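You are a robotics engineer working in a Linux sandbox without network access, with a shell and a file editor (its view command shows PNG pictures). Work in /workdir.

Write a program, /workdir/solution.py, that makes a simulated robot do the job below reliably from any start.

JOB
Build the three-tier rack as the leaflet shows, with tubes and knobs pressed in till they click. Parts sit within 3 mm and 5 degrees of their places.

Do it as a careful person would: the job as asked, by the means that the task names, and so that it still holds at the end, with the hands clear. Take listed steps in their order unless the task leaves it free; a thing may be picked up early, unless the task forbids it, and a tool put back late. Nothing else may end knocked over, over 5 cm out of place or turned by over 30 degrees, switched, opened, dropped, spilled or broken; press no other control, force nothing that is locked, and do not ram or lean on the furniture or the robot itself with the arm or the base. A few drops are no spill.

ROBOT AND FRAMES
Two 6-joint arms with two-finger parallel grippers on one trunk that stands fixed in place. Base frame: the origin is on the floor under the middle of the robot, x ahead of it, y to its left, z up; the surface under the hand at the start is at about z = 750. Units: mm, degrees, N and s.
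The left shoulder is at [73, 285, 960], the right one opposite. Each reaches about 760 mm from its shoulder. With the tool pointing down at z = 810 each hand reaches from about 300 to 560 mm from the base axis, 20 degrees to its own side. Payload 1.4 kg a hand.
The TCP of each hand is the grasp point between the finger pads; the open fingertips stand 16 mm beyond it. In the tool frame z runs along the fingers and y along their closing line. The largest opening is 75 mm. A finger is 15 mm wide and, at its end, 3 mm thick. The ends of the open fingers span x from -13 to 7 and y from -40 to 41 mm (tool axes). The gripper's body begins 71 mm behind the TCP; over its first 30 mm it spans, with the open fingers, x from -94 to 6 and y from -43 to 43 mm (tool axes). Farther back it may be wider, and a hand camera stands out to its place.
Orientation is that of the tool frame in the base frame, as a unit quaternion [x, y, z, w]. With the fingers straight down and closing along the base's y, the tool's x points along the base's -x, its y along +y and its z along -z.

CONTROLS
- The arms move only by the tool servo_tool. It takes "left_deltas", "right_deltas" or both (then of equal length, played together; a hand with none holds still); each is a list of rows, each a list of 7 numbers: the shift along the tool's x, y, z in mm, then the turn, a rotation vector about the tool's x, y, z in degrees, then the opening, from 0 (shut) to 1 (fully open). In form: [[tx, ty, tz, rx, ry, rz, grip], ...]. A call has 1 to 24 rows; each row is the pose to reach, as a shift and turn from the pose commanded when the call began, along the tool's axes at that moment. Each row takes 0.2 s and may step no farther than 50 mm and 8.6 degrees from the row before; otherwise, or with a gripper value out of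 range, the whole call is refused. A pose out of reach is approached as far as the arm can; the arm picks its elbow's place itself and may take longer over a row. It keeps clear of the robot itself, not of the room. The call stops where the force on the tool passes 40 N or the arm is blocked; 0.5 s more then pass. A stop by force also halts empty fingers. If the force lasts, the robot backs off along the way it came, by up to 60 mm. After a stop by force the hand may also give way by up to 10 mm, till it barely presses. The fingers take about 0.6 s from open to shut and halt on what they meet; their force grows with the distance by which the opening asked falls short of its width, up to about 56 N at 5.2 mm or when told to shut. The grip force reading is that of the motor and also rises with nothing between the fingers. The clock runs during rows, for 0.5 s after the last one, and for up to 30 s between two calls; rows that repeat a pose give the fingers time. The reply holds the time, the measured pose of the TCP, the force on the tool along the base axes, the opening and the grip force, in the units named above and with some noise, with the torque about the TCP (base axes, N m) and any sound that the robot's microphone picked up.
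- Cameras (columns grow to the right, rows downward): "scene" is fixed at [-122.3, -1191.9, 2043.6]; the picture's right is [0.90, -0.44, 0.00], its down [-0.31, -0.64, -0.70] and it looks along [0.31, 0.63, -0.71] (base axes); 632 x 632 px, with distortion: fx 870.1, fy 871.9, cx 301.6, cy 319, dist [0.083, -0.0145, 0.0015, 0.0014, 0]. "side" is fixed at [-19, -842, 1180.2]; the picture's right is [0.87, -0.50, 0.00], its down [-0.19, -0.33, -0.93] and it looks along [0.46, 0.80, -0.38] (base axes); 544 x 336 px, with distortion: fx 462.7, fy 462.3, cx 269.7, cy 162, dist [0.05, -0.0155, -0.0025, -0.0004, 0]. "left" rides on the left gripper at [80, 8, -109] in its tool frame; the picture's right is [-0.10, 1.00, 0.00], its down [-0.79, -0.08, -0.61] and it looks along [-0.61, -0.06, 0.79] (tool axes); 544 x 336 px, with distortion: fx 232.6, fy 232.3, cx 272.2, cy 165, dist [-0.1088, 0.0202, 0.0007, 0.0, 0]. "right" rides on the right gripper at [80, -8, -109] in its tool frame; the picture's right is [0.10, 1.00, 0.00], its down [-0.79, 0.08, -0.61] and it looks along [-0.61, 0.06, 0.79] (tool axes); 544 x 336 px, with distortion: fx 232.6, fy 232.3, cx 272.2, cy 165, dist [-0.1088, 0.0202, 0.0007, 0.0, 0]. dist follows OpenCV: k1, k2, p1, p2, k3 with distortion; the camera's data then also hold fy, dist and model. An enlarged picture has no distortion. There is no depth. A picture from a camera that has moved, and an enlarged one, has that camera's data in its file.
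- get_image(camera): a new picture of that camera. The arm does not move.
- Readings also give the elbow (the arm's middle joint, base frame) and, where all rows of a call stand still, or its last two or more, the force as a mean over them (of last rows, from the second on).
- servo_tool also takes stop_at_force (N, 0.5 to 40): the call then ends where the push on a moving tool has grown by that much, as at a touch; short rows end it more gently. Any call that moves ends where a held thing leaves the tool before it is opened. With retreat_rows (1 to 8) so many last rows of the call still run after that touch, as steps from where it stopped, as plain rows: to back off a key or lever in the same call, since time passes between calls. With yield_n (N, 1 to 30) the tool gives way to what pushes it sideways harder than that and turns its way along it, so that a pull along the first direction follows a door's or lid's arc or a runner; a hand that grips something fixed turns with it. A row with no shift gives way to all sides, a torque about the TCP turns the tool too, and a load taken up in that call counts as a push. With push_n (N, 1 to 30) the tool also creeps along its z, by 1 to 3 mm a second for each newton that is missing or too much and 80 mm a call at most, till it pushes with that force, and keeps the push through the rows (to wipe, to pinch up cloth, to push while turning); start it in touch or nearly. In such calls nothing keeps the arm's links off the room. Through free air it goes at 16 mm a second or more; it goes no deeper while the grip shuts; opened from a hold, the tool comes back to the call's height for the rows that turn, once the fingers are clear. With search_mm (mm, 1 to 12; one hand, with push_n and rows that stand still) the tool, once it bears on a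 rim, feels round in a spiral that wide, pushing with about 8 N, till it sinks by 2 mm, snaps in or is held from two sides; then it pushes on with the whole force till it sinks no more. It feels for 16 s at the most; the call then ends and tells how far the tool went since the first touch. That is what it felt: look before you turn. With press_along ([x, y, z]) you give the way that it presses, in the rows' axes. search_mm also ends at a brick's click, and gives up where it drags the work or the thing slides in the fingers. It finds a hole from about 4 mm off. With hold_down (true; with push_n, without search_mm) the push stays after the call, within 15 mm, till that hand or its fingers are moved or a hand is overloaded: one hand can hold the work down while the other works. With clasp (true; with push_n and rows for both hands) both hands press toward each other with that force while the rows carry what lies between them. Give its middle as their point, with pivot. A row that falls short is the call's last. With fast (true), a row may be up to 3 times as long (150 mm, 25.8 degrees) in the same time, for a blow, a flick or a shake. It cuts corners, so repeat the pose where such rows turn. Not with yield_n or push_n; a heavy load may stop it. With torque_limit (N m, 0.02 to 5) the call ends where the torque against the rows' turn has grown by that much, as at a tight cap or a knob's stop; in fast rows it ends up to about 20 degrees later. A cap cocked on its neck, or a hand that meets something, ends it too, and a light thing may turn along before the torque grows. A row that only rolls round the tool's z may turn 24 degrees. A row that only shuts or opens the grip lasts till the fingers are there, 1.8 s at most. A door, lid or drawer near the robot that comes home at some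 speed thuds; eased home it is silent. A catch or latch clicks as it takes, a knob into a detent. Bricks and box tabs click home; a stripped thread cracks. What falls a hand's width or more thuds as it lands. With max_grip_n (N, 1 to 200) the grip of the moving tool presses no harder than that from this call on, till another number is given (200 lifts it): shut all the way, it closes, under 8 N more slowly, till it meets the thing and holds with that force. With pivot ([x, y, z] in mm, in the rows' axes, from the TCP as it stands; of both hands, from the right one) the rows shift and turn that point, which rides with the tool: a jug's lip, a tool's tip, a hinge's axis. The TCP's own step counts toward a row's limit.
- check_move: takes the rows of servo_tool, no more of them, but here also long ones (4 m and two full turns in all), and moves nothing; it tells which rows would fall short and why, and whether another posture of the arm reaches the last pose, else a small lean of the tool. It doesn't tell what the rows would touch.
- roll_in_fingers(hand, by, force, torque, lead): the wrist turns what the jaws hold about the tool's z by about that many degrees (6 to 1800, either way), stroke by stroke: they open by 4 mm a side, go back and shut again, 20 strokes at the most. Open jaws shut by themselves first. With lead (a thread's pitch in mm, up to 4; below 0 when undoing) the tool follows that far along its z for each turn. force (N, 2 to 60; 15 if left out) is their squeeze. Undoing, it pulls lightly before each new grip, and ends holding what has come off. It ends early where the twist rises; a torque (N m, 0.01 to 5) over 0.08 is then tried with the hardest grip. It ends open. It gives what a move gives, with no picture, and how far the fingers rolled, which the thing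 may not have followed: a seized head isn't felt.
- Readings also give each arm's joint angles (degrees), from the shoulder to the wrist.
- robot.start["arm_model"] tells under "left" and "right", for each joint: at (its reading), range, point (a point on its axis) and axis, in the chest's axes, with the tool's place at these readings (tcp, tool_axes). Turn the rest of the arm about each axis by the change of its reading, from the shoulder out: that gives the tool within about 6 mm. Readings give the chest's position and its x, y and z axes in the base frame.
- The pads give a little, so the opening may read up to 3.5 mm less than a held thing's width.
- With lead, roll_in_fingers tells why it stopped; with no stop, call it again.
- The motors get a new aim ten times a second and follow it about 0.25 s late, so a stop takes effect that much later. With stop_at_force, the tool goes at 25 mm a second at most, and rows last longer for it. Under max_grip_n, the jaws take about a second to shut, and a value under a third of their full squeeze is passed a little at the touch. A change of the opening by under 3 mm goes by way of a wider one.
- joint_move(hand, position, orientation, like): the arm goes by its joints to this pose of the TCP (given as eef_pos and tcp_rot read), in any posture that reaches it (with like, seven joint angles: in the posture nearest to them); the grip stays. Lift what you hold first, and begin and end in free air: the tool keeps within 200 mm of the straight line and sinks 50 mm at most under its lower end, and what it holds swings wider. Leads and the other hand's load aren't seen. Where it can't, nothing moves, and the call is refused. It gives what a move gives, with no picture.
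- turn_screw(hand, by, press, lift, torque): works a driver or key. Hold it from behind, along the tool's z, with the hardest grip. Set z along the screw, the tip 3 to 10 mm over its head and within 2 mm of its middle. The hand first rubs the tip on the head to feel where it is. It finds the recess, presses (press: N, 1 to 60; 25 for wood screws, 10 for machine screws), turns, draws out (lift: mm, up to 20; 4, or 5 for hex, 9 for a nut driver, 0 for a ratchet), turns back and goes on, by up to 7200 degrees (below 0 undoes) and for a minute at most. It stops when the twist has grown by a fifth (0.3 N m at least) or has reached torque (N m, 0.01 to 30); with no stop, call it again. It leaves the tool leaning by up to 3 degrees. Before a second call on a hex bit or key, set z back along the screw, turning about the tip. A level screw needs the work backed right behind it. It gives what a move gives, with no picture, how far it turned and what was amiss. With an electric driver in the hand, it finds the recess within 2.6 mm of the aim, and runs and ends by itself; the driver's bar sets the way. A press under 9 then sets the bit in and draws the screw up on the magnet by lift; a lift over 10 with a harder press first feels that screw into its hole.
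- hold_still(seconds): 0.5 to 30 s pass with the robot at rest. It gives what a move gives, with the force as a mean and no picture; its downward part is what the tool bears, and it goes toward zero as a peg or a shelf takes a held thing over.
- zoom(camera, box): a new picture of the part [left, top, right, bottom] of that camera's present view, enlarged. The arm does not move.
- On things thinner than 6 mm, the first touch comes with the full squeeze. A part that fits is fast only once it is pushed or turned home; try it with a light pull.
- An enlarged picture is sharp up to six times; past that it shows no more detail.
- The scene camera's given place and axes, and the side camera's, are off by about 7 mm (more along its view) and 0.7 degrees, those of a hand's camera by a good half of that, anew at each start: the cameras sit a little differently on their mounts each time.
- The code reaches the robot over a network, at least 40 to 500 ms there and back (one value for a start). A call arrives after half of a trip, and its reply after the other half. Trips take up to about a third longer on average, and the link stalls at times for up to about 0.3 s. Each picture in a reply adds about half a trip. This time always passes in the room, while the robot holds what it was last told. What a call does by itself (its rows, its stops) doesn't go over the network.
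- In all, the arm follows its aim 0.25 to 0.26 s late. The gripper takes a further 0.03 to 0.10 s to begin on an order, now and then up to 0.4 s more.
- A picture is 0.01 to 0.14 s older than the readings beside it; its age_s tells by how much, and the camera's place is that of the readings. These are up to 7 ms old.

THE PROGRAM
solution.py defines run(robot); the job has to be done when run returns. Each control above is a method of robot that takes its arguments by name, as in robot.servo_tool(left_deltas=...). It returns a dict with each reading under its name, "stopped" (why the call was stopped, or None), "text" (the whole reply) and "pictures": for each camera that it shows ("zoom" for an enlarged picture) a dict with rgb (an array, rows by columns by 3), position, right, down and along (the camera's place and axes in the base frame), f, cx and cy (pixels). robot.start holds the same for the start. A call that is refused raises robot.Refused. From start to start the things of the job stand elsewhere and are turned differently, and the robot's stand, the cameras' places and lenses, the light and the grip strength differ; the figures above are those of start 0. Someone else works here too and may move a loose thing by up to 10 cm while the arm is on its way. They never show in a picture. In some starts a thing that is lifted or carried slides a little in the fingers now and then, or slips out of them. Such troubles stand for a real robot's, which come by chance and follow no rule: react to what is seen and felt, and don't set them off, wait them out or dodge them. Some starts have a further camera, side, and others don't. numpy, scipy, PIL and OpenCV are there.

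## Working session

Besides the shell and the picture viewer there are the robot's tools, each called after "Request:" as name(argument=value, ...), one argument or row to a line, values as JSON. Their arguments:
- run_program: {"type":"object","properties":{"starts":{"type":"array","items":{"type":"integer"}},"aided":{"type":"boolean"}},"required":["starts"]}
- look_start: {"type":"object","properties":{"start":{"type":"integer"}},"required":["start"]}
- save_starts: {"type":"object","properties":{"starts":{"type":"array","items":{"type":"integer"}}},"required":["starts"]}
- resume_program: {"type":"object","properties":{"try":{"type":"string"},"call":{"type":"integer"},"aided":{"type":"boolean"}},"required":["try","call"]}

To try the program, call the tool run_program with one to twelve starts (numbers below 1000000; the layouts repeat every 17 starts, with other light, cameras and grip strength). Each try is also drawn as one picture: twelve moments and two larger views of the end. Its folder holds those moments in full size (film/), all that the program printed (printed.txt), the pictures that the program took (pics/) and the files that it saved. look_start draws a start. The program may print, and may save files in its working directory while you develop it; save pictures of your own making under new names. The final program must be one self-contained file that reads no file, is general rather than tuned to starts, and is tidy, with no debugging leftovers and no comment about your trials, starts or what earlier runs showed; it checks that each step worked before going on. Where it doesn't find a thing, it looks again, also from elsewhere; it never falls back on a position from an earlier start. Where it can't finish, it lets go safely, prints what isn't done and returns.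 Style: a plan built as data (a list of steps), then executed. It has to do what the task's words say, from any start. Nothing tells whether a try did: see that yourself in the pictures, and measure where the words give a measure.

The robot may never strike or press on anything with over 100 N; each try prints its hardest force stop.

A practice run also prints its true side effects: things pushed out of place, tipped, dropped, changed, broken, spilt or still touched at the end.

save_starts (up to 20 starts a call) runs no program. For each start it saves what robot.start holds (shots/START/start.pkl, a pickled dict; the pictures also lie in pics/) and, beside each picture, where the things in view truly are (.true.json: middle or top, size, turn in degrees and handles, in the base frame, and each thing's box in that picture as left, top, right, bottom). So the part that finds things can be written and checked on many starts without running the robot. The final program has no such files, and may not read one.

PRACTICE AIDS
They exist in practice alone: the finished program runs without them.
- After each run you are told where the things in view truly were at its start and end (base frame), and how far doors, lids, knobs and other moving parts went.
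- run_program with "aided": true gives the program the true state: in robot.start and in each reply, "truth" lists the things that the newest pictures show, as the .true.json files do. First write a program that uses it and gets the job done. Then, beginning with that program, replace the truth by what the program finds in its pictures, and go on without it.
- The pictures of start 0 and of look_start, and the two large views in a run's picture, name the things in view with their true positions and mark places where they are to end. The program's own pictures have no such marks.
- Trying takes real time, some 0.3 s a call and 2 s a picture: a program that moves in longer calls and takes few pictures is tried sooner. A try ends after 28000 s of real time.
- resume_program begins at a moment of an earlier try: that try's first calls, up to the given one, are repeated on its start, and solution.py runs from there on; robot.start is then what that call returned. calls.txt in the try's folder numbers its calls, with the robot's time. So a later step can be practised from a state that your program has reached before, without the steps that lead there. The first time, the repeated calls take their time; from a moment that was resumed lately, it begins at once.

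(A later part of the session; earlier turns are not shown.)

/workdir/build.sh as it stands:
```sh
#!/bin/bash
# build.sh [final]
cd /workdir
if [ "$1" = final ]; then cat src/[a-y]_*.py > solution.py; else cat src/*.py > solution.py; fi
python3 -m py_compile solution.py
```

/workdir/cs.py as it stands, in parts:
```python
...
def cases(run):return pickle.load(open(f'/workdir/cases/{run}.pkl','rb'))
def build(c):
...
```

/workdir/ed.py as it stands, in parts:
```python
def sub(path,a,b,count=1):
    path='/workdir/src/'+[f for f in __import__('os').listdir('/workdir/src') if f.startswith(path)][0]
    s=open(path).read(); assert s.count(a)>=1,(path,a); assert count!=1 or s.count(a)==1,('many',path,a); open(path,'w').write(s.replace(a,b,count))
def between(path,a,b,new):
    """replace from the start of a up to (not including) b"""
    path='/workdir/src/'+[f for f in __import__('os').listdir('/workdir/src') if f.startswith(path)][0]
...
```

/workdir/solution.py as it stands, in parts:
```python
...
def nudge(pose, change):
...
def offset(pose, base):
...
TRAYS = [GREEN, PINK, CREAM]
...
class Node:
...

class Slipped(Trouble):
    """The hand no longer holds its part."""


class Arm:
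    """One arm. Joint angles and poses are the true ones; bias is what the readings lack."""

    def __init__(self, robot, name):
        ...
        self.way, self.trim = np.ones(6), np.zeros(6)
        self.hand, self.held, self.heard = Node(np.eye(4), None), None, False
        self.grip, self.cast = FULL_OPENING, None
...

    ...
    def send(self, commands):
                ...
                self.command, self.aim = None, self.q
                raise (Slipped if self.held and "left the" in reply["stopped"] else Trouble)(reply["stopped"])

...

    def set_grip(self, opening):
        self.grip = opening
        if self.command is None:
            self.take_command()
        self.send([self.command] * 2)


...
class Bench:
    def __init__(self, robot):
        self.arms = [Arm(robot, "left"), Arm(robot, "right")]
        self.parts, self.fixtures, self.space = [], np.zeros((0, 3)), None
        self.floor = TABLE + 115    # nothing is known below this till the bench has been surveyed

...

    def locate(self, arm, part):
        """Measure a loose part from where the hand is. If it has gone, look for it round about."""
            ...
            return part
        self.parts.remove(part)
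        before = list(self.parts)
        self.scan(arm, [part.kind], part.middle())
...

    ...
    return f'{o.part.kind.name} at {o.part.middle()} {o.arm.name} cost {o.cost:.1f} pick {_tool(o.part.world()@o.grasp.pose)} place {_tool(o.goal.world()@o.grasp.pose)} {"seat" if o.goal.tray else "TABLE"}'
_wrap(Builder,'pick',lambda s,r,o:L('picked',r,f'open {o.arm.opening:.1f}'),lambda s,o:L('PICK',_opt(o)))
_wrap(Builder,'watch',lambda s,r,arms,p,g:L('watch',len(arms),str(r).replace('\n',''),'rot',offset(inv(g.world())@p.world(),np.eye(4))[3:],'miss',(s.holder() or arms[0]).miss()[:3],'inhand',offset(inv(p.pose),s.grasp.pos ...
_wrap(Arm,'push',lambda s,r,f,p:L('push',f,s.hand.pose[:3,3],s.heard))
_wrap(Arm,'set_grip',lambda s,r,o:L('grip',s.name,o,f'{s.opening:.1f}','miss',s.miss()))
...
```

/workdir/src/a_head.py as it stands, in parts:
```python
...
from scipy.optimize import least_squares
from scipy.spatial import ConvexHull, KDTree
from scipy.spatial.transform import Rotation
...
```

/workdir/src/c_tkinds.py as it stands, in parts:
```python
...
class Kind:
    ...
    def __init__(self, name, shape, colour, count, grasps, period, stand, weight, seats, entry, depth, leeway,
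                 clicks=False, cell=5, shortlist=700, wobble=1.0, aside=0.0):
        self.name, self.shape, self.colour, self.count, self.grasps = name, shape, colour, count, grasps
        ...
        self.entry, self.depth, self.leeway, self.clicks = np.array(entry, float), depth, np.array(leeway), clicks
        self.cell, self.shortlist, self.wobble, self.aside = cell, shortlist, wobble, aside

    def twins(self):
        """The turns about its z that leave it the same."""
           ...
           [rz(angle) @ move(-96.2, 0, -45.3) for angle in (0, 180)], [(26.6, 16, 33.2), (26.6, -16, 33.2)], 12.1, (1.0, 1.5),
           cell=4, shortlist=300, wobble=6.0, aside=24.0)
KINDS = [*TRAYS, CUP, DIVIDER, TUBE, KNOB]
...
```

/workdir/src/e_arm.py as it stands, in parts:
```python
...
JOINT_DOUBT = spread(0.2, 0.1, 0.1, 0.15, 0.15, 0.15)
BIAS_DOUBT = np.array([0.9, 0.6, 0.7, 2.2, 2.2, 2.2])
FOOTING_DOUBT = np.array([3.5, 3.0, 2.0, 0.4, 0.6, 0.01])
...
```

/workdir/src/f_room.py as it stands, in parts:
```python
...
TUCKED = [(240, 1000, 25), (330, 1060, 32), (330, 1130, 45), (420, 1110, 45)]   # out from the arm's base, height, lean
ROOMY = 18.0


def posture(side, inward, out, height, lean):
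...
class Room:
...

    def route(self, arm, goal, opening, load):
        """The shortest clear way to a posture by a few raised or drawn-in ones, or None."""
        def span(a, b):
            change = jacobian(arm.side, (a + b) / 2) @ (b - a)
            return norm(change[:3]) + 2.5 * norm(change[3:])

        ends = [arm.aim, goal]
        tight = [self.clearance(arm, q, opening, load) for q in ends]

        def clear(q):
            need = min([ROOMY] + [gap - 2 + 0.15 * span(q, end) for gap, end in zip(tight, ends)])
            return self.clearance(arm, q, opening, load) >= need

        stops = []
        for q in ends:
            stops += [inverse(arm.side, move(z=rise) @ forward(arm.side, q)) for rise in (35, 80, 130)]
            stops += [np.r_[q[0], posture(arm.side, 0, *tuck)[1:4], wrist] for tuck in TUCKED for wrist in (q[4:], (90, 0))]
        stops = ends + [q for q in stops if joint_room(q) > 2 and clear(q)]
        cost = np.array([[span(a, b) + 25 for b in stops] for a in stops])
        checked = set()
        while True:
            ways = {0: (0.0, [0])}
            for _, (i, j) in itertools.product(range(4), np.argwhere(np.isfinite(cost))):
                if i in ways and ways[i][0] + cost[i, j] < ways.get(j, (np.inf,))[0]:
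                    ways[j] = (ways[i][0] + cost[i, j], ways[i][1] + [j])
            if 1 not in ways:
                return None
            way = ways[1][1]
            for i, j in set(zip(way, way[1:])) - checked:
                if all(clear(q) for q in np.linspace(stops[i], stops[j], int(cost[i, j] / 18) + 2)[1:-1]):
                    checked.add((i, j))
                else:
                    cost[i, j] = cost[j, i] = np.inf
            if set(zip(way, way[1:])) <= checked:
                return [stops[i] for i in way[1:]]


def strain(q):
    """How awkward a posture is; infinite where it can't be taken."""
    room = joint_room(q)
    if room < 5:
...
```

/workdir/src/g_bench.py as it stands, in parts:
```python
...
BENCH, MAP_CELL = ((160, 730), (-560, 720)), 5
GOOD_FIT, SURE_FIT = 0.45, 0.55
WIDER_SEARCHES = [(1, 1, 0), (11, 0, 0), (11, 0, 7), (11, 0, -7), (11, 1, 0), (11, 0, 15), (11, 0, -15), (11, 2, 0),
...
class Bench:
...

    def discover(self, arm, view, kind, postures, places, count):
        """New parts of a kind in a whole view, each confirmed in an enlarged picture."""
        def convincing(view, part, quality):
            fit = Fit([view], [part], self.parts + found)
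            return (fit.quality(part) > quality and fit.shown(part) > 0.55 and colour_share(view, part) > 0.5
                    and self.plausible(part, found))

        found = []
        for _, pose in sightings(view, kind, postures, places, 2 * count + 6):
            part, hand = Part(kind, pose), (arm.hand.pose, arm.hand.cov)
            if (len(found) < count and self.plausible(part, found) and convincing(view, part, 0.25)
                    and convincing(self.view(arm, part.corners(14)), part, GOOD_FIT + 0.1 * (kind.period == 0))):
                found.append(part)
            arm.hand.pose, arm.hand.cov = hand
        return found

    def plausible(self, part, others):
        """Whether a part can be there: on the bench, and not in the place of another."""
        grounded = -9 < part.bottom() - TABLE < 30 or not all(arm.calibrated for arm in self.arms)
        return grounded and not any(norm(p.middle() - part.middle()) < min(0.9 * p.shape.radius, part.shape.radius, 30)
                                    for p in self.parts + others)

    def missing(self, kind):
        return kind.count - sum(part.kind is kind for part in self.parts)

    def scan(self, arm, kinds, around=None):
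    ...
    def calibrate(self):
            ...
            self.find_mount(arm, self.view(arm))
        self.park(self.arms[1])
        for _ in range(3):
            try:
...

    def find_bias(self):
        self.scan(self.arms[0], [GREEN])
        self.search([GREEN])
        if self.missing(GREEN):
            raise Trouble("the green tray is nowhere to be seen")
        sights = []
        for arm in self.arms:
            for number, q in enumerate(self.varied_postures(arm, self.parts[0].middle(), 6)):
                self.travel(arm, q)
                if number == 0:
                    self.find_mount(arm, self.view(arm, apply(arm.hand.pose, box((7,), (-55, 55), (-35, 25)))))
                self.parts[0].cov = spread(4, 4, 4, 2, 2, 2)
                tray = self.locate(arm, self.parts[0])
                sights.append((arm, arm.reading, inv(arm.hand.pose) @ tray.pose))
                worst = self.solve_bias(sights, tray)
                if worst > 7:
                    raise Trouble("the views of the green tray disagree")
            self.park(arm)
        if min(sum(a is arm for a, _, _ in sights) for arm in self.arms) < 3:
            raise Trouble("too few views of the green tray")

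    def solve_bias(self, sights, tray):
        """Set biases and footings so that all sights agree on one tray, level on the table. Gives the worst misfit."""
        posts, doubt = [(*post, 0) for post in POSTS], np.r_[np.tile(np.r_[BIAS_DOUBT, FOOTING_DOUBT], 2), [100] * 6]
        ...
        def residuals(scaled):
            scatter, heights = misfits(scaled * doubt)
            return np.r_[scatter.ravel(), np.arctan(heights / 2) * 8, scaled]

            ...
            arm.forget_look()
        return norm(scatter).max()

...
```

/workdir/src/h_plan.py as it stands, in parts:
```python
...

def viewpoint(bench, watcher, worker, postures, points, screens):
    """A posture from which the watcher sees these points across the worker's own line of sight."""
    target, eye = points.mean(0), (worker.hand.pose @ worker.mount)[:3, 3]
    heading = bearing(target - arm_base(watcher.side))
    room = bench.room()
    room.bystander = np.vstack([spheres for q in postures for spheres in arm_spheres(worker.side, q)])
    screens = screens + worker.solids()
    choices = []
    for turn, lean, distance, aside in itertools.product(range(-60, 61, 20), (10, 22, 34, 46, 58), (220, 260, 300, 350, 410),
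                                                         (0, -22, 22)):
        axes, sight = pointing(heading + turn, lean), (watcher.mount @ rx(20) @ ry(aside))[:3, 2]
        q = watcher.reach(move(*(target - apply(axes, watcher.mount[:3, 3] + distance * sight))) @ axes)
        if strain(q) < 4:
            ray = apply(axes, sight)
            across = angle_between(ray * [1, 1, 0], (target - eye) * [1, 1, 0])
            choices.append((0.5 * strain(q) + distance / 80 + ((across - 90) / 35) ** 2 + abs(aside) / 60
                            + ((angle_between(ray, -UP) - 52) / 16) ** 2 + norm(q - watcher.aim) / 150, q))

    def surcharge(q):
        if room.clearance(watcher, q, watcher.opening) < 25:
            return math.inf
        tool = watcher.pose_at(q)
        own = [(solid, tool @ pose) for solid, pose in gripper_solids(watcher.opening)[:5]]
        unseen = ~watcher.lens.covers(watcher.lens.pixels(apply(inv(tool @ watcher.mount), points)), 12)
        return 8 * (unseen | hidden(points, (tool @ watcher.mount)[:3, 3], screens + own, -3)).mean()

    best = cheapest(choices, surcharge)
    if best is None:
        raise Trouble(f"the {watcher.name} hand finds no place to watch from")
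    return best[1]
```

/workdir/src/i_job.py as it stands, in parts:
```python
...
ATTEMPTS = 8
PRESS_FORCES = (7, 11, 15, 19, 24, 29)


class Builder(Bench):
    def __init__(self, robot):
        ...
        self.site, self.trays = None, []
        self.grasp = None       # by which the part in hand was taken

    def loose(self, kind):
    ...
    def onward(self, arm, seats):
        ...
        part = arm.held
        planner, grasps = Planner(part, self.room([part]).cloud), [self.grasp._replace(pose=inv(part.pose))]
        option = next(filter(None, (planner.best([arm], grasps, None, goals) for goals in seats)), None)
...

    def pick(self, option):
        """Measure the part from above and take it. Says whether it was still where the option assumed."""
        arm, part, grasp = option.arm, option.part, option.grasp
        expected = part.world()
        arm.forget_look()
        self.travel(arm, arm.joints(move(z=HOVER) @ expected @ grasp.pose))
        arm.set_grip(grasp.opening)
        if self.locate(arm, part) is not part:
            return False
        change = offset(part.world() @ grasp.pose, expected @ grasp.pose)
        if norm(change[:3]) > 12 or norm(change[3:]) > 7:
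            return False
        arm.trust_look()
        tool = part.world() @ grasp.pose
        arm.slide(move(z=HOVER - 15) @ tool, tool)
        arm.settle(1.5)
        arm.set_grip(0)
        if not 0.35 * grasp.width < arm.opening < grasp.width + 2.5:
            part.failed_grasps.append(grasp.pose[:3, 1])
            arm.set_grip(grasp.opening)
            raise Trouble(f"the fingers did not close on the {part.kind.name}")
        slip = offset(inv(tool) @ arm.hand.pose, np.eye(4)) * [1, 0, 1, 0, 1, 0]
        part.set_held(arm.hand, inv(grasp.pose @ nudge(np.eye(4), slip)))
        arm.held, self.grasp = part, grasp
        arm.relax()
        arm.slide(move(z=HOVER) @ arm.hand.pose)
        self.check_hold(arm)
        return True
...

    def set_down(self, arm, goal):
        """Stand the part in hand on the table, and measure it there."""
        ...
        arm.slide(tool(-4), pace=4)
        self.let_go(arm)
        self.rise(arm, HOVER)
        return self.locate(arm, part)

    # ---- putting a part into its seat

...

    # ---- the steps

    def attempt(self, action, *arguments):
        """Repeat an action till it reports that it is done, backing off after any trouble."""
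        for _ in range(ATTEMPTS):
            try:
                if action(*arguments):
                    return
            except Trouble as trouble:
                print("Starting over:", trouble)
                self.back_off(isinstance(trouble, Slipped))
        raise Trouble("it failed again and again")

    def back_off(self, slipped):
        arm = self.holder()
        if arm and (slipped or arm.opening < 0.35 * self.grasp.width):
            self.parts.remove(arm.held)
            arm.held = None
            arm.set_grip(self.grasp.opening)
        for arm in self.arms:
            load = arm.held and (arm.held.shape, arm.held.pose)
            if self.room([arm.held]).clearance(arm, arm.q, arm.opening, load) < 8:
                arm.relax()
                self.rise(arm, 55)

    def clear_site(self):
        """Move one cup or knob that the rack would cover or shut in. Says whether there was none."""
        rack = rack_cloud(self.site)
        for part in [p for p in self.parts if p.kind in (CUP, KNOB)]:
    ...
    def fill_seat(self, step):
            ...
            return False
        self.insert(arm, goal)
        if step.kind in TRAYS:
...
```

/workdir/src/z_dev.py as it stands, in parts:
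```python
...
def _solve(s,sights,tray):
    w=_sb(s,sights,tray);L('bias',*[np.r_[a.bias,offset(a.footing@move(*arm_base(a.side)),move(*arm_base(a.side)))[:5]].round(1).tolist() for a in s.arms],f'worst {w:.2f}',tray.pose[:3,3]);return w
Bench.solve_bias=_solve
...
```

View /workdir/v/m.png

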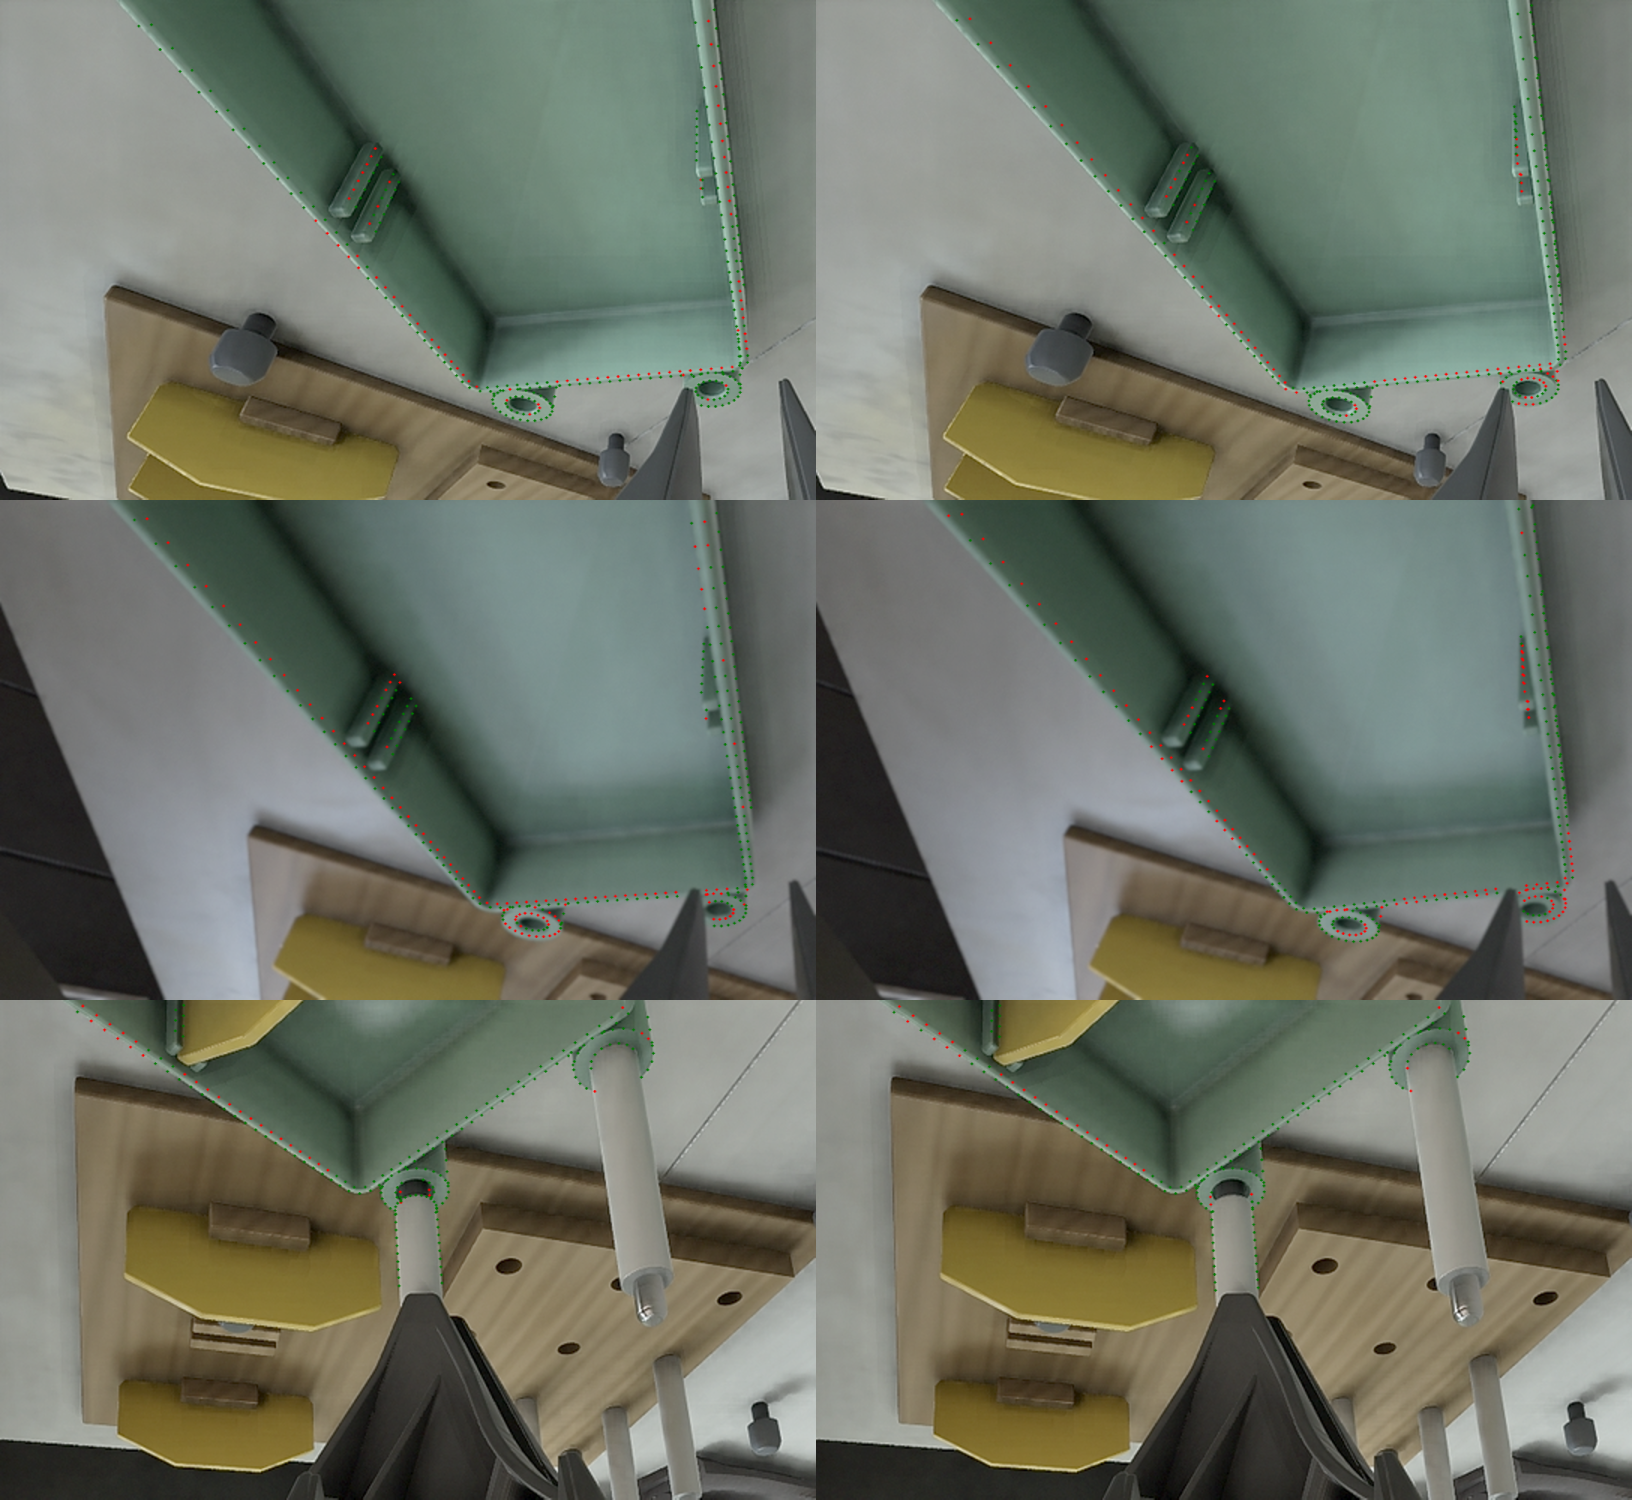

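```bash
cd /workdir && cat > /tmp/p.py <<'E'
import sys;sys.path.insert(0,'/workdir')
from ed import *
sub('e_','BIAS_DOUBT = np.array([0.9, 0.6, 0.7, 2.2, 2.2, 2.2])','BIAS_DOUBT = np.array([1.2, 0.6, 0.7, 2.8, 2.8, 2.8])')
sub('g_','GOOD_FIT, SURE_FIT = 0.45, 0.55','GOOD_FIT, SURE_FIT = 0.48, 0.63')
sub('a_','from scipy.spatial import','from scipy.sparse.csgraph import dijkstra\nfrom scipy.spatial import')
between('g_','    def discover(','    def plausible','''    def discover(self, arm, view, kind, postures, places, count):
        """New parts of a kind in a whole view, each confirmed in an enlarged picture."""
        def convincing(view, part, turns, least):
            start, results = snapshot([part, arm.hand]), []
            for turn in turns:
                restore(start)
                part.pose = part.pose @ turn
                fit = Fit([view], [part], self.parts + found)
                results.append((fit.quality(part) * (fit.shown(part) > 0.55), snapshot(fit.nodes)))
            quality, best = max(results, key=lambda result: result[0])
            restore(best)
            return quality > least and colour_share(view, part) > 0.5 and self.plausible(part, found)

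        found = []
        for _, pose in sightings(view, kind, postures, places, 2 * count + 6):
            part, hand = Part(kind, pose), snapshot([arm.hand])
            if len(found) < count and self.plausible(part, found) and convincing(view, part, [np.eye(4)], 0.25):
                restore(hand)
                part.set_loose(part.pose)
                if convincing(self.view(arm, part.corners(14)), part, kind.lookalikes, 0.56):
                    found.append(part)
            restore(hand)
        return found

''')
between('g_','    def find_bias(','    def solve_bias','''    def find_bias(self):
        """The left arm looks first and last, which shows that the tray has stayed where it was."""
        self.scan(self.arms[0], [GREEN])
        self.search([GREEN])
        if self.missing(GREEN):
            raise Trouble("the green tray is nowhere to be seen")
        sights = []
        for arm, share in zip([*self.arms, self.arms[0]], (slice(5), slice(6), slice(-1, None))):
            self.park(self.other(arm))
            for q in self.varied_postures(arm, self.parts[0].middle(), 6)[share]:
                self.travel(arm, q)
                if not any(a is arm for a, _, _ in sights):
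                    self.find_mount(arm, self.view(arm, apply(arm.hand.pose, box((7,), (-55, 55), (-35, 25)))))
                self.parts[0].cov = spread(7, 7, 7, 2.5, 2.5, 2.5)
                tray = self.locate(arm, self.parts[0])
                sights.append((arm, arm.reading, inv(arm.hand.pose) @ tray.pose))
                misfits = self.solve_bias(sights, tray)
        if not all(arm.calibrated for arm in self.arms) or (misfits > 5).sum() > 1 or misfits[-1] > 5:
            raise Trouble("the views of the green tray disagree")

''')
sub('g_','''level on the table. Gives the worst misfit."""''','''level on the table. Gives their misfits."""''')
sub('g_','''            return np.r_[scatter.ravel(), np.arctan''','''            scatter /= (1 + (norm(scatter)[:, None] / 3) ** 2) ** 0.3
            return np.r_[scatter.ravel(), np.arctan''')
sub('g_','return norm(scatter).max()','return norm(scatter)')
sub('g_','''        self.park(self.arms[1])
        for _ in range(3):''','''        self.park(self.arms[1])
        for _ in range(4):''')
sub('z_',"f'worst {w:.2f}'","w")
# kinds
sub('c_t','''clicks=False, cell=5, shortlist=700, wobble=1.0, aside=0.0):''','''clicks=False, cell=5, shortlist=700, wobble=1.0, aside=0.0, lookalikes=()):''')
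sub('c_t','''= cell, shortlist, wobble, aside
''','''= cell, shortlist, wobble, aside
        self.lookalikes = [np.eye(4), *lookalikes]
''')
sub('c_t','wobble=6.0, aside=24.0)','wobble=6.0, aside=24.0, lookalikes=[rz(90), rz(180), rz(270)])')
# router
between('f_','    def route(','def strain','''    def route(self, arm, goal, opening, load):
        """A short and clear way to a posture, or None."""
        ends, chance = [arm.aim, goal], np.random.default_rng(0)
        tight = [self.clearance(arm, q, opening, load) for q in ends]

        def clear(q):
            need = min([ROOMY] + [gap - 2 + 0.12 * norm((q - end) * LEVERS) for gap, end in zip(tight, ends)])
            return self.clearance(arm, q, opening, load) >= need

        stops, legs = list(ends), {}
        for batch in waypoints(arm.side, ends, chance):
            stops += [q for q in batch if joint_room(q) > 2 and clear(q)]
            cost = norm((np.array(stops)[:, None] - stops) * LEVERS) + 25
            while len(legs) < 1500:
                for (i, j), passable in legs.items():
                    cost[i, j] = cost[j, i] = cost[i, j] * passable
                onward, way = dijkstra(cost, indices=1, return_predecessors=True)[1], [0]
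                while way[-1] not in (1, -9999):
                    way.append(onward[way[-1]])
                if way[-1] != 1:
                    break
                for i, j in zip(way, way[1:]):
                    if (i, j) not in legs:
                        between = np.linspace(stops[i], stops[j], int(cost[i, j] / 15) + 2)[1:-1]
                        legs[i, j] = all(clear(q) for q in chance.permutation(between))
                if all(legs[leg] for leg in zip(way, way[1:])):
                    return [stops[i] for i in way[1:]]
        return None


def waypoints(side, ends, chance):
    """Batches of postures to go by: first the ends raised or drawn in, then ever more at random."""
    raised = [inverse(side, move(z=rise) @ forward(side, q)) for q in ends for rise in (35, 80, 130)]
    yield raised + [np.r_[q[0], posture(side, 0, *tuck)[1:4], wrist]
                    for q in ends for tuck in TUCKED for wrist in (q[4:], (90, 0))]
    low, high = np.min(ends, 0) - 30, np.max(ends, 0) + 30
    for _ in range(5):
        planes = [posture(side, 0, *chance.uniform((150, 880, 0), (520, 1250, 80))) for _ in range(30)]
        batch = [np.r_[q[0], plane[1:4], q[4:]] for plane in planes if plane is not None for q in [chance.uniform(low, high)]]
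        yield batch + [q + chance.normal(size=6) * size / LEVERS for q in ends for size in np.linspace(15, 90, 12)]


''')
sub('f_','ROOMY = 18.0\n','ROOMY = 18.0\nLEVERS = np.array([7, 7, 6, 4.5, 4, 3])     # mm by which a degree of each joint moves the hand\n')
between('h_','def viewpoint(',None,'''def viewpoint(bench, watcher, worker, postures, points, screens):
    """A posture from which the watcher sees these points across the worker's own line of sight, or None."""
    target, eye = points.mean(0), (worker.hand.pose @ worker.mount)[:3, 3]
    heading = bearing(target - arm_base(watcher.side))
    room = bench.room()
    room.bystander = np.vstack([spheres for q in postures for spheres in arm_spheres(worker.side, q)])
    screens = screens + worker.solids()
    choices = []
    for turn, lean, aside, over in itertools.product(range(-80, 81, 20), range(-14, 59, 12), (0, -20, 20, -38, 38), (20, 6)):
        axes, sight = pointing(heading + turn, lean), (watcher.mount @ rx(over) @ ry(aside))[:3, 2]
        ray = apply(axes, sight)
        across = angle_between(ray * [1, 1, 0], (target - eye) * [1, 1, 0])
        cost = ((across - 90) / 35) ** 2 + abs(aside) / 50 + ((angle_between(ray, -UP) - 52) / 16) ** 2 + (20 - over) / 30
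        for distance in (220, 260, 300, 350, 410):
            q = watcher.reach(move(*(target - apply(axes, watcher.mount[:3, 3] + distance * sight))) @ axes)
            if strain(q) < 5:
                choices.append((cost + 0.5 * strain(q) + distance / 80 + norm(q - watcher.aim) / 150, q))

    def surcharge(q):
        if room.clearance(watcher, q, watcher.opening) < 25:
            return math.inf
        tool = watcher.pose_at(q)
        own = [(solid, tool @ pose) for solid, pose in gripper_solids(watcher.opening)[:5]]
        unseen = ~watcher.lens.covers(watcher.lens.pixels(apply(inv(tool @ watcher.mount), points)), 12)
        return 8 * (unseen | hidden(points, (tool @ watcher.mount)[:3, 3], screens + own, -3)).mean()

    best = cheapest(choices, surcharge)
    return best and best[1]


''')
E
python3 /tmp/p.py && ./build.sh && echo "stop=1" > dev.cfg && cat > b6.py <<'E'
from cs import *
# cup orientation with lookalikes
c=[c for c in cases('014_start4') if c['call']==106][0]
b,views,g,h,ns=build(c);p=g[0][0];st=snapshot(ns)
for T in p.kind.lookalikes:
    restore(st);p.set_loose(p.pose@T);f=Fit(views,[p],b.parts);print(f.quality(p),angle_between(p.pose[:3,2],UP),p.pose[:3,3])
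E
python3 b6.py
```

```text
0.5170616154387843 0.8825731497670514 [ 353.4   37.1  747.6]
0.5551338574545822 1.483010612741353 [ 359.3   26.3  731.1]
0.7983818920918826 0.8394901852143309 [ 353.4   37.1  747.7]
0.4380078169773759 6.4000227388264195 [ 353.1   41.3  752.6]
```

```bash
cd /workdir && cat > /tmp/p.py <<'E'
import sys;sys.path.insert(0,'/workdir')
from ed import *
open('/workdir/src/i_fitting.py','w').write('''# ---------------------------------------------------------------- putting a part into its seat

PRESS_FORCES = (7, 11, 15, 19, 24, 29)
DITHER = [(0, 0), (0, 0), (-0.6, 0), (0.6, 0), (0, 0.6), (0, -0.6)]


class Fitting:
    """One go at seating the part in an arm's hand, with the other hand's camera watching from the side if it can."""

    def __init__(self, bench, arm, goal):
        self.bench, self.arm, self.goal = bench, arm, goal
        self.part, self.kind = arm.held, arm.held.kind
        self.eyes, self.aim = [arm], np.zeros(2)

    def tool(self, gap, aside=0.0):
        """The tool's pose that has the entry points this far over where they are aimed."""
        return self.goal.over(self.kind, gap, aside) @ move(*self.aim) @ inv(self.part.pose)

    def watch(self):
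        """Measure the part against its seat. Gives how far each entry point is from where it has to end."""
        bench, part, kind, tray = self.bench, self.part, self.kind, self.goal.tray
        pegs = [p for p in bench.parts if p.parent is tray and p.kind is TUBE and kind in TRAYS]
        around = apply(self.goal.world(), kind.entry[:, None] + box(*[(-28, 28)] * 3)).reshape(-1, 3)
        views = [bench.view(arm, np.vstack([part.corners(10), around])) for arm in self.eyes]
        if not bench.fit(views, [part], pegs or [tray], helpers=[tray] * bool(pegs)):
            raise Trouble(f"the {kind.name} and its seat are not both to be seen")
        for arm in self.eyes:
            arm.trust_look()
        return apply(inv(self.goal.world()) @ part.world(), kind.entry) - kind.entry

    def arrive(self):
        bench, arm, kind, watcher = self.bench, self.arm, self.kind, self.bench.other(self.arm)
        arm.forget_look()
        bench.travel(arm, arm.joints(self.tool(APPROACH, 1.8 * kind.aside)))
        arm.check_hold()
        points = np.vstack([apply(self.goal.over(kind, gap), kind.entry) for gap in (0, 6, 14, 25)])
        screens = solids_of(p for p in bench.parts if p not in (self.part, self.goal.tray) and not (kind in TRAYS and p.seat))
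        watcher.forget_look()
        place = viewpoint(bench, watcher, arm, [arm.q, arm.joints(self.tool(-kind.depth))], points, screens)
        if place is None:
            bench.park(watcher)
        else:
            bench.travel(watcher, place)
            self.eyes = bench.arms
        self.watch()

    def line_up(self):
        """Bring the entry points just over their place, correcting by sight."""
        kind = self.kind
        for tries in range(5):
            self.arm.run_up(self.tool(4, kind.aside))
            error = self.watch()[:, :2] + [kind.aside, 0] - self.aim
            if (np.abs(error) < (0.8 + 0.15 * tries) * kind.leeway).all():
                break
        if kind.aside:
            self.arm.slide(self.tool(4, -2), pace=4)

    def enter(self):
        """Lower it gently. Where it rests on an edge instead, aim the other way next time."""
        for dither in DITHER:
            self.aim = np.clip(self.aim + dither, -2, 2)
            self.line_up()
            self.arm.heard = False
            self.arm.slide(self.tool(-7), pace=3)
            error = self.watch()
            if error[:, 2].max() < self.kind.depth - 2.5:
                return
            self.aim -= 0.6 * error[:, :2].mean(0)
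            self.arm.slide(self.tool(6), pace=5)
        raise Trouble(f"the {self.kind.name} does not go in")

    def press_home(self):
        arm, kind = self.arm, self.kind
        arm.slide(self.tool(-kind.depth), pace=4)
        for force in PRESS_FORCES:
            if arm.heard or (self.tool(-kind.depth) - arm.hand.pose)[2, 3] > 4:
                break
            arm.push(-force * self.goal.world()[:3, 2], apply(self.part.world(), kind.entry[0]))
        arm.relax()
        if not arm.heard:
            raise Trouble(f"the {kind.name} did not click")

    def lower_home(self):
        for _ in range(3):
            self.arm.slide(self.tool(-self.kind.depth - 2), pace=4)
            height = self.watch()[:, 2].max()
            if height < 1.5:
                return
        if height > 5:
            raise Trouble(f"the {self.kind.name} does not go all the way in")

    def verify(self):
        """Measure the part once it has been let go. If it is not in its place it counts as loose."""
        part = self.part
        part.set_seated(self.goal)
        part.cov = spread(1.5, 1.5, 1.5, 1.5, 1.5, 1.5)
        try:
            self.watch()
            change = offset(part.pose, self.goal.pose)
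            if not part.kind.clicks and (norm(change[:3]) > 2.5 or norm(change[3:]) > 4.5):
                raise Trouble(f"the {part.kind.name} does not sit in its place")
        except Trouble:
            if not part.kind.clicks:
                part.set_loose(part.world())
                raise

    def run(self):
        self.arrive()
        self.enter()
        (self.press_home if self.kind.clicks else self.lower_home)()
        self.arm.let_go()
        self.arm.rise(45)
        self.verify()


''')
import os;os.rename('/workdir/src/i_job.py','/workdir/src/j_job.py')
between('j_','    # ---- putting a part into its seat','    # ---- the steps','')
sub('j_','PRESS_FORCES = (7, 11, 15, 19, 24, 29)\n','')
sub('j_','''        self.grasp = None       # by which the part in hand was taken
''','')
between('j_','    def pick(','    def set_down','''    def pick(self, option):
        """Measure the part from above and take it. Says whether it was still where the option assumed."""
        arm, part, grasp = option.arm, option.part, option.grasp
        expected = part.world()
        arm.forget_look()
        self.travel(arm, arm.joints(move(z=HOVER) @ expected @ grasp.pose))
        arm.set_grip(grasp.opening)
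        for height, reach in ((HOVER, 12), (30, 6), (0, 4)):
            if height < HOVER:
                expected = part.world()
                arm.slide(move(z=height + 15) @ expected @ grasp.pose, move(z=height) @ expected @ grasp.pose)
                arm.settle(3 if height else 1.5)
            if self.locate(arm, part) is not part:
                return False
            change = offset(part.world() @ grasp.pose, expected @ grasp.pose)
            if norm(change[:3]) > reach or norm(change[3:]) > 7:
                return False
            arm.trust_look()
        if not arm.take(part, grasp):
            part.failed_grasps.append(grasp.pose[:3, 1])
            raise Trouble(f"the fingers did not close on the {part.kind.name}")
        arm.slide(move(z=HOVER) @ arm.hand.pose)
        arm.check_hold()
        self.fit([self.view(arm, part.corners(12))], [part])
        return True

''')
sub('j_','self.check_hold(arm)','arm.check_hold()')
sub('j_','''        self.let_go(arm)
        self.rise(arm, HOVER)''','''        arm.let_go()
        arm.rise(HOVER)''')
sub('j_','self.grasp._replace(pose=inv(part.pose))','arm.hold()',2)
sub('j_','self.insert(arm, goal)','Fitting(self, arm, goal).run()')
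between('j_','    def attempt(','    def clear_site','''    def attempt(self, action, *arguments):
        """Repeat an action till it reports that it is done, backing off after any trouble."""
        for _ in range(ATTEMPTS):
            try:
                self.back_off()
                if action(*arguments):
                    return
            except Trouble as trouble:
                print("Starting over:", trouble)
        raise Trouble("it failed again and again")

    def back_off(self):
        """Get the hands into free air, and look for whatever has been lost."""
        for arm in self.arms:
            if arm.held and not arm.holds():
                self.lose(arm.held)
                arm.held = None
                arm.set_grip(arm.grasp.opening)
            if self.room([arm.held]).clearance(arm, arm.q, arm.opening, arm.load()) < 8:
                arm.relax()
                arm.rise(55)
        if self.lost and not self.holder():
            kinds, self.lost = [part.kind for part in self.lost], []
            self.search(kinds)

''')
sub('g_','''        self.parts.remove(part)
        before = list(self.parts)''','''        self.lose(part)
        before = list(self.parts)''')
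sub('g_','''    def locate(self, arm, part):''','''    def lose(self, part):
        self.parts.remove(part)
        self.lost.append(part)

    def locate(self, arm, part):''')
sub('g_','''self.parts, self.fixtures, self.space = [], np''','''self.parts, self.lost, self.fixtures, self.space = [], [], np''')
sub('g_','''        load = arm.held and (arm.held.shape, arm.held.pose)
        opening = arm''','''        load, opening = arm.load(), arm''')
between('e_','class Slipped','class Arm','')
sub('e_','''raise (Slipped if self.held and "left the" in reply["stopped"] else Trouble)(reply["stopped"])''','''raise Trouble(reply["stopped"])''')
sub('e_','''self.hand, self.held, self.heard = Node(np.eye(4), None), None, False''','''self.hand, self.held, self.grasp, self.heard = Node(np.eye(4), None), None, None, False''')
sub('e_','''    def set_grip(self, opening):
        self.grip = opening
        if self.command is None:
            self.take_command()
        self.send([self.command] * 2)
''','''    def rise(self, height):
        """Go straight up by this much, or as far as the arm can."""
        start = self.pose_at(self.aim)
        for z in np.arange(height, 0, -5):
            q = self.reach(move(z=z) @ start)
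            if q is not None and joint_room(q - self.bias) > 1:
                return self.slide(move(z=z) @ start)

    # ---- holding

    def set_grip(self, opening):
        self.grip = opening
        if self.command is None:
            self.take_command()
        self.send([self.command] * 2)

    def take(self, part, grasp):
        """Shut the fingers on a part. Says whether they met something of its width."""
        tool, self.grasp = part.world() @ grasp.pose, grasp
        self.set_grip(0)
        if not self.holds():
            self.set_grip(grasp.opening)
            return False
        slip = offset(inv(tool) @ self.hand.pose, np.eye(4)) * [1, 0, 1, 0, 1, 0]
        part.set_held(self.hand, inv(grasp.pose @ nudge(np.eye(4), slip)))
        self.held = part
        self.relax()
        return True

    def holds(self):
        return 0.35 * self.grasp.width < self.opening < self.grasp.width + 2.5

    def check_hold(self):
        if not self.holds():
            raise Trouble(f"the {self.held.kind.name} slipped out of the fingers")

    def hold(self):
        """The grasp as it is now."""
        return self.grasp._replace(pose=inv(self.held.pose))

    def load(self):
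        return self.held and (self.held.shape, self.held.pose)

    def let_go(self):
        self.relax()
        part, self.held = self.held, None
        part.set_loose(part.world())
        self.set_grip(self.grasp.opening)
''')
between('z_',"_wrap(Builder,'watch'","_wrap(Arm,'push'","""_wrap(Fitting,'watch',lambda s,r:L('watch',len(s.eyes),str(r).replace('\\n',''),'rot',offset(inv(s.goal.world())@s.part.world(),np.eye(4))[3:],'miss',s.arm.miss()[:3],'inhand',offset(inv(s.part.pose),s.arm.grasp.pose) if s.arm.held else '','aim',s.aim))
""")
sub('z_',"L('picked',r,f'open {o.arm.opening:.1f}')","L('picked',r,f'open {o.arm.opening:.1f}','inhand',offset(inv(o.part.pose),o.grasp.pose) if r else '')")
E
python3 /tmp/p.py && ./build.sh && python3 -m pyflakes solution.py 2>&1 | head
```

```text
python3.13: No module named pyflakes
```

```bash
cd /workdir && cat > /tmp/p.py <<'E'
import sys;sys.path.insert(0,'/workdir')
from ed import *
between('j_','    def pick(','    def set_down','''    def pick(self, option):
        """Measure the part from above and take it. Says whether it was still where the option assumed."""
        arm, part, grasp = option.arm, option.part, option.grasp

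        def tool(height=0.0):
            return move(z=height) @ part.world() @ grasp.pose

        def stayed(expected, shift):
            change = offset(tool(), expected)
            return norm(change[:3]) < shift and norm(change[3:]) < 7

        expected = tool()
        arm.forget_look()
        self.travel(arm, arm.joints(tool(HOVER)))
        arm.set_grip(grasp.opening)
        if self.locate(arm, part) is not part or not stayed(expected, 12):
            return False
        arm.trust_look()
        expected = tool()
        arm.slide(tool(HOVER - 15), tool())
        arm.settle(1.5)
        if self.fit([self.view(arm, part.corners(12))], [part]) and not stayed(expected, 5):
            arm.rise(HOVER)
            return False
        if not arm.take(part, grasp):
            part.failed_grasps.append(grasp.pose[:3, 1])
            arm.rise(HOVER)
            raise Trouble(f"the fingers did not close on the {part.kind.name}")
        arm.slide(move(z=HOVER) @ arm.hand.pose)
        arm.check_hold()
        self.fit([self.view(arm, part.corners(12))], [part])
        return True

''')
E
python3 /tmp/p.py && ./build.sh && cat > lint.py <<'E'
import ast,builtins,sys
src=open('/workdir/solution.py').read();t=ast.parse(src)
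names={n.id for n in ast.walk(t) if isinstance(n,ast.Name) and isinstance(n.ctx,ast.Store)}|{n.name for n in ast.walk(t) if isinstance(n,(ast.FunctionDef,ast.ClassDef))}|{a.arg for n in ast.walk(t) if isinstance(n,ast.arguments) for a in n.args+n.kwonlyargs+[x for x in (n.vararg,n.kwarg) if x]}|{(a.asname or a.name) for n in ast.walk(t) if isinstance(n,(ast.Import,ast.ImportFrom)) for a in n.names}|{n.name for n in ast.walk(t) if isinstance(n,ast.ExceptHandler)}
used={n.id for n in ast.walk(t) if isinstance(n,ast.Name) and isinstance(n.ctx,ast.Load)}
print('undefined',used-names-set(dir(builtins)))
attrs={n.attr for n in ast.walk(t) if isinstance(n,ast.Attribute) and isinstance(n.ctx,ast.Load)}
stored={n.attr for n in ast.walk(t) if isinstance(n,ast.Attribute) and isinstance(n.ctx,ast.Store)}
print('unused',{n for n in names|stored if n and n not in used|attrs and not n.startswith('_')})
own={n.attr for n in ast.walk(t) if isinstance(n,ast.Attribute) and isinstance(n.value,ast.Name) and n.value.id in('self','arm','bench','part','kind','watcher','view','fit')}
print('no such attr',own-stored-names)
E
python3 lint.py; cat dev.cfg
```

```text
undefined set()
unused {'pics', 'persistent_load', 'glob', 'persistent_id'}
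no such attr set()
stop=1
```

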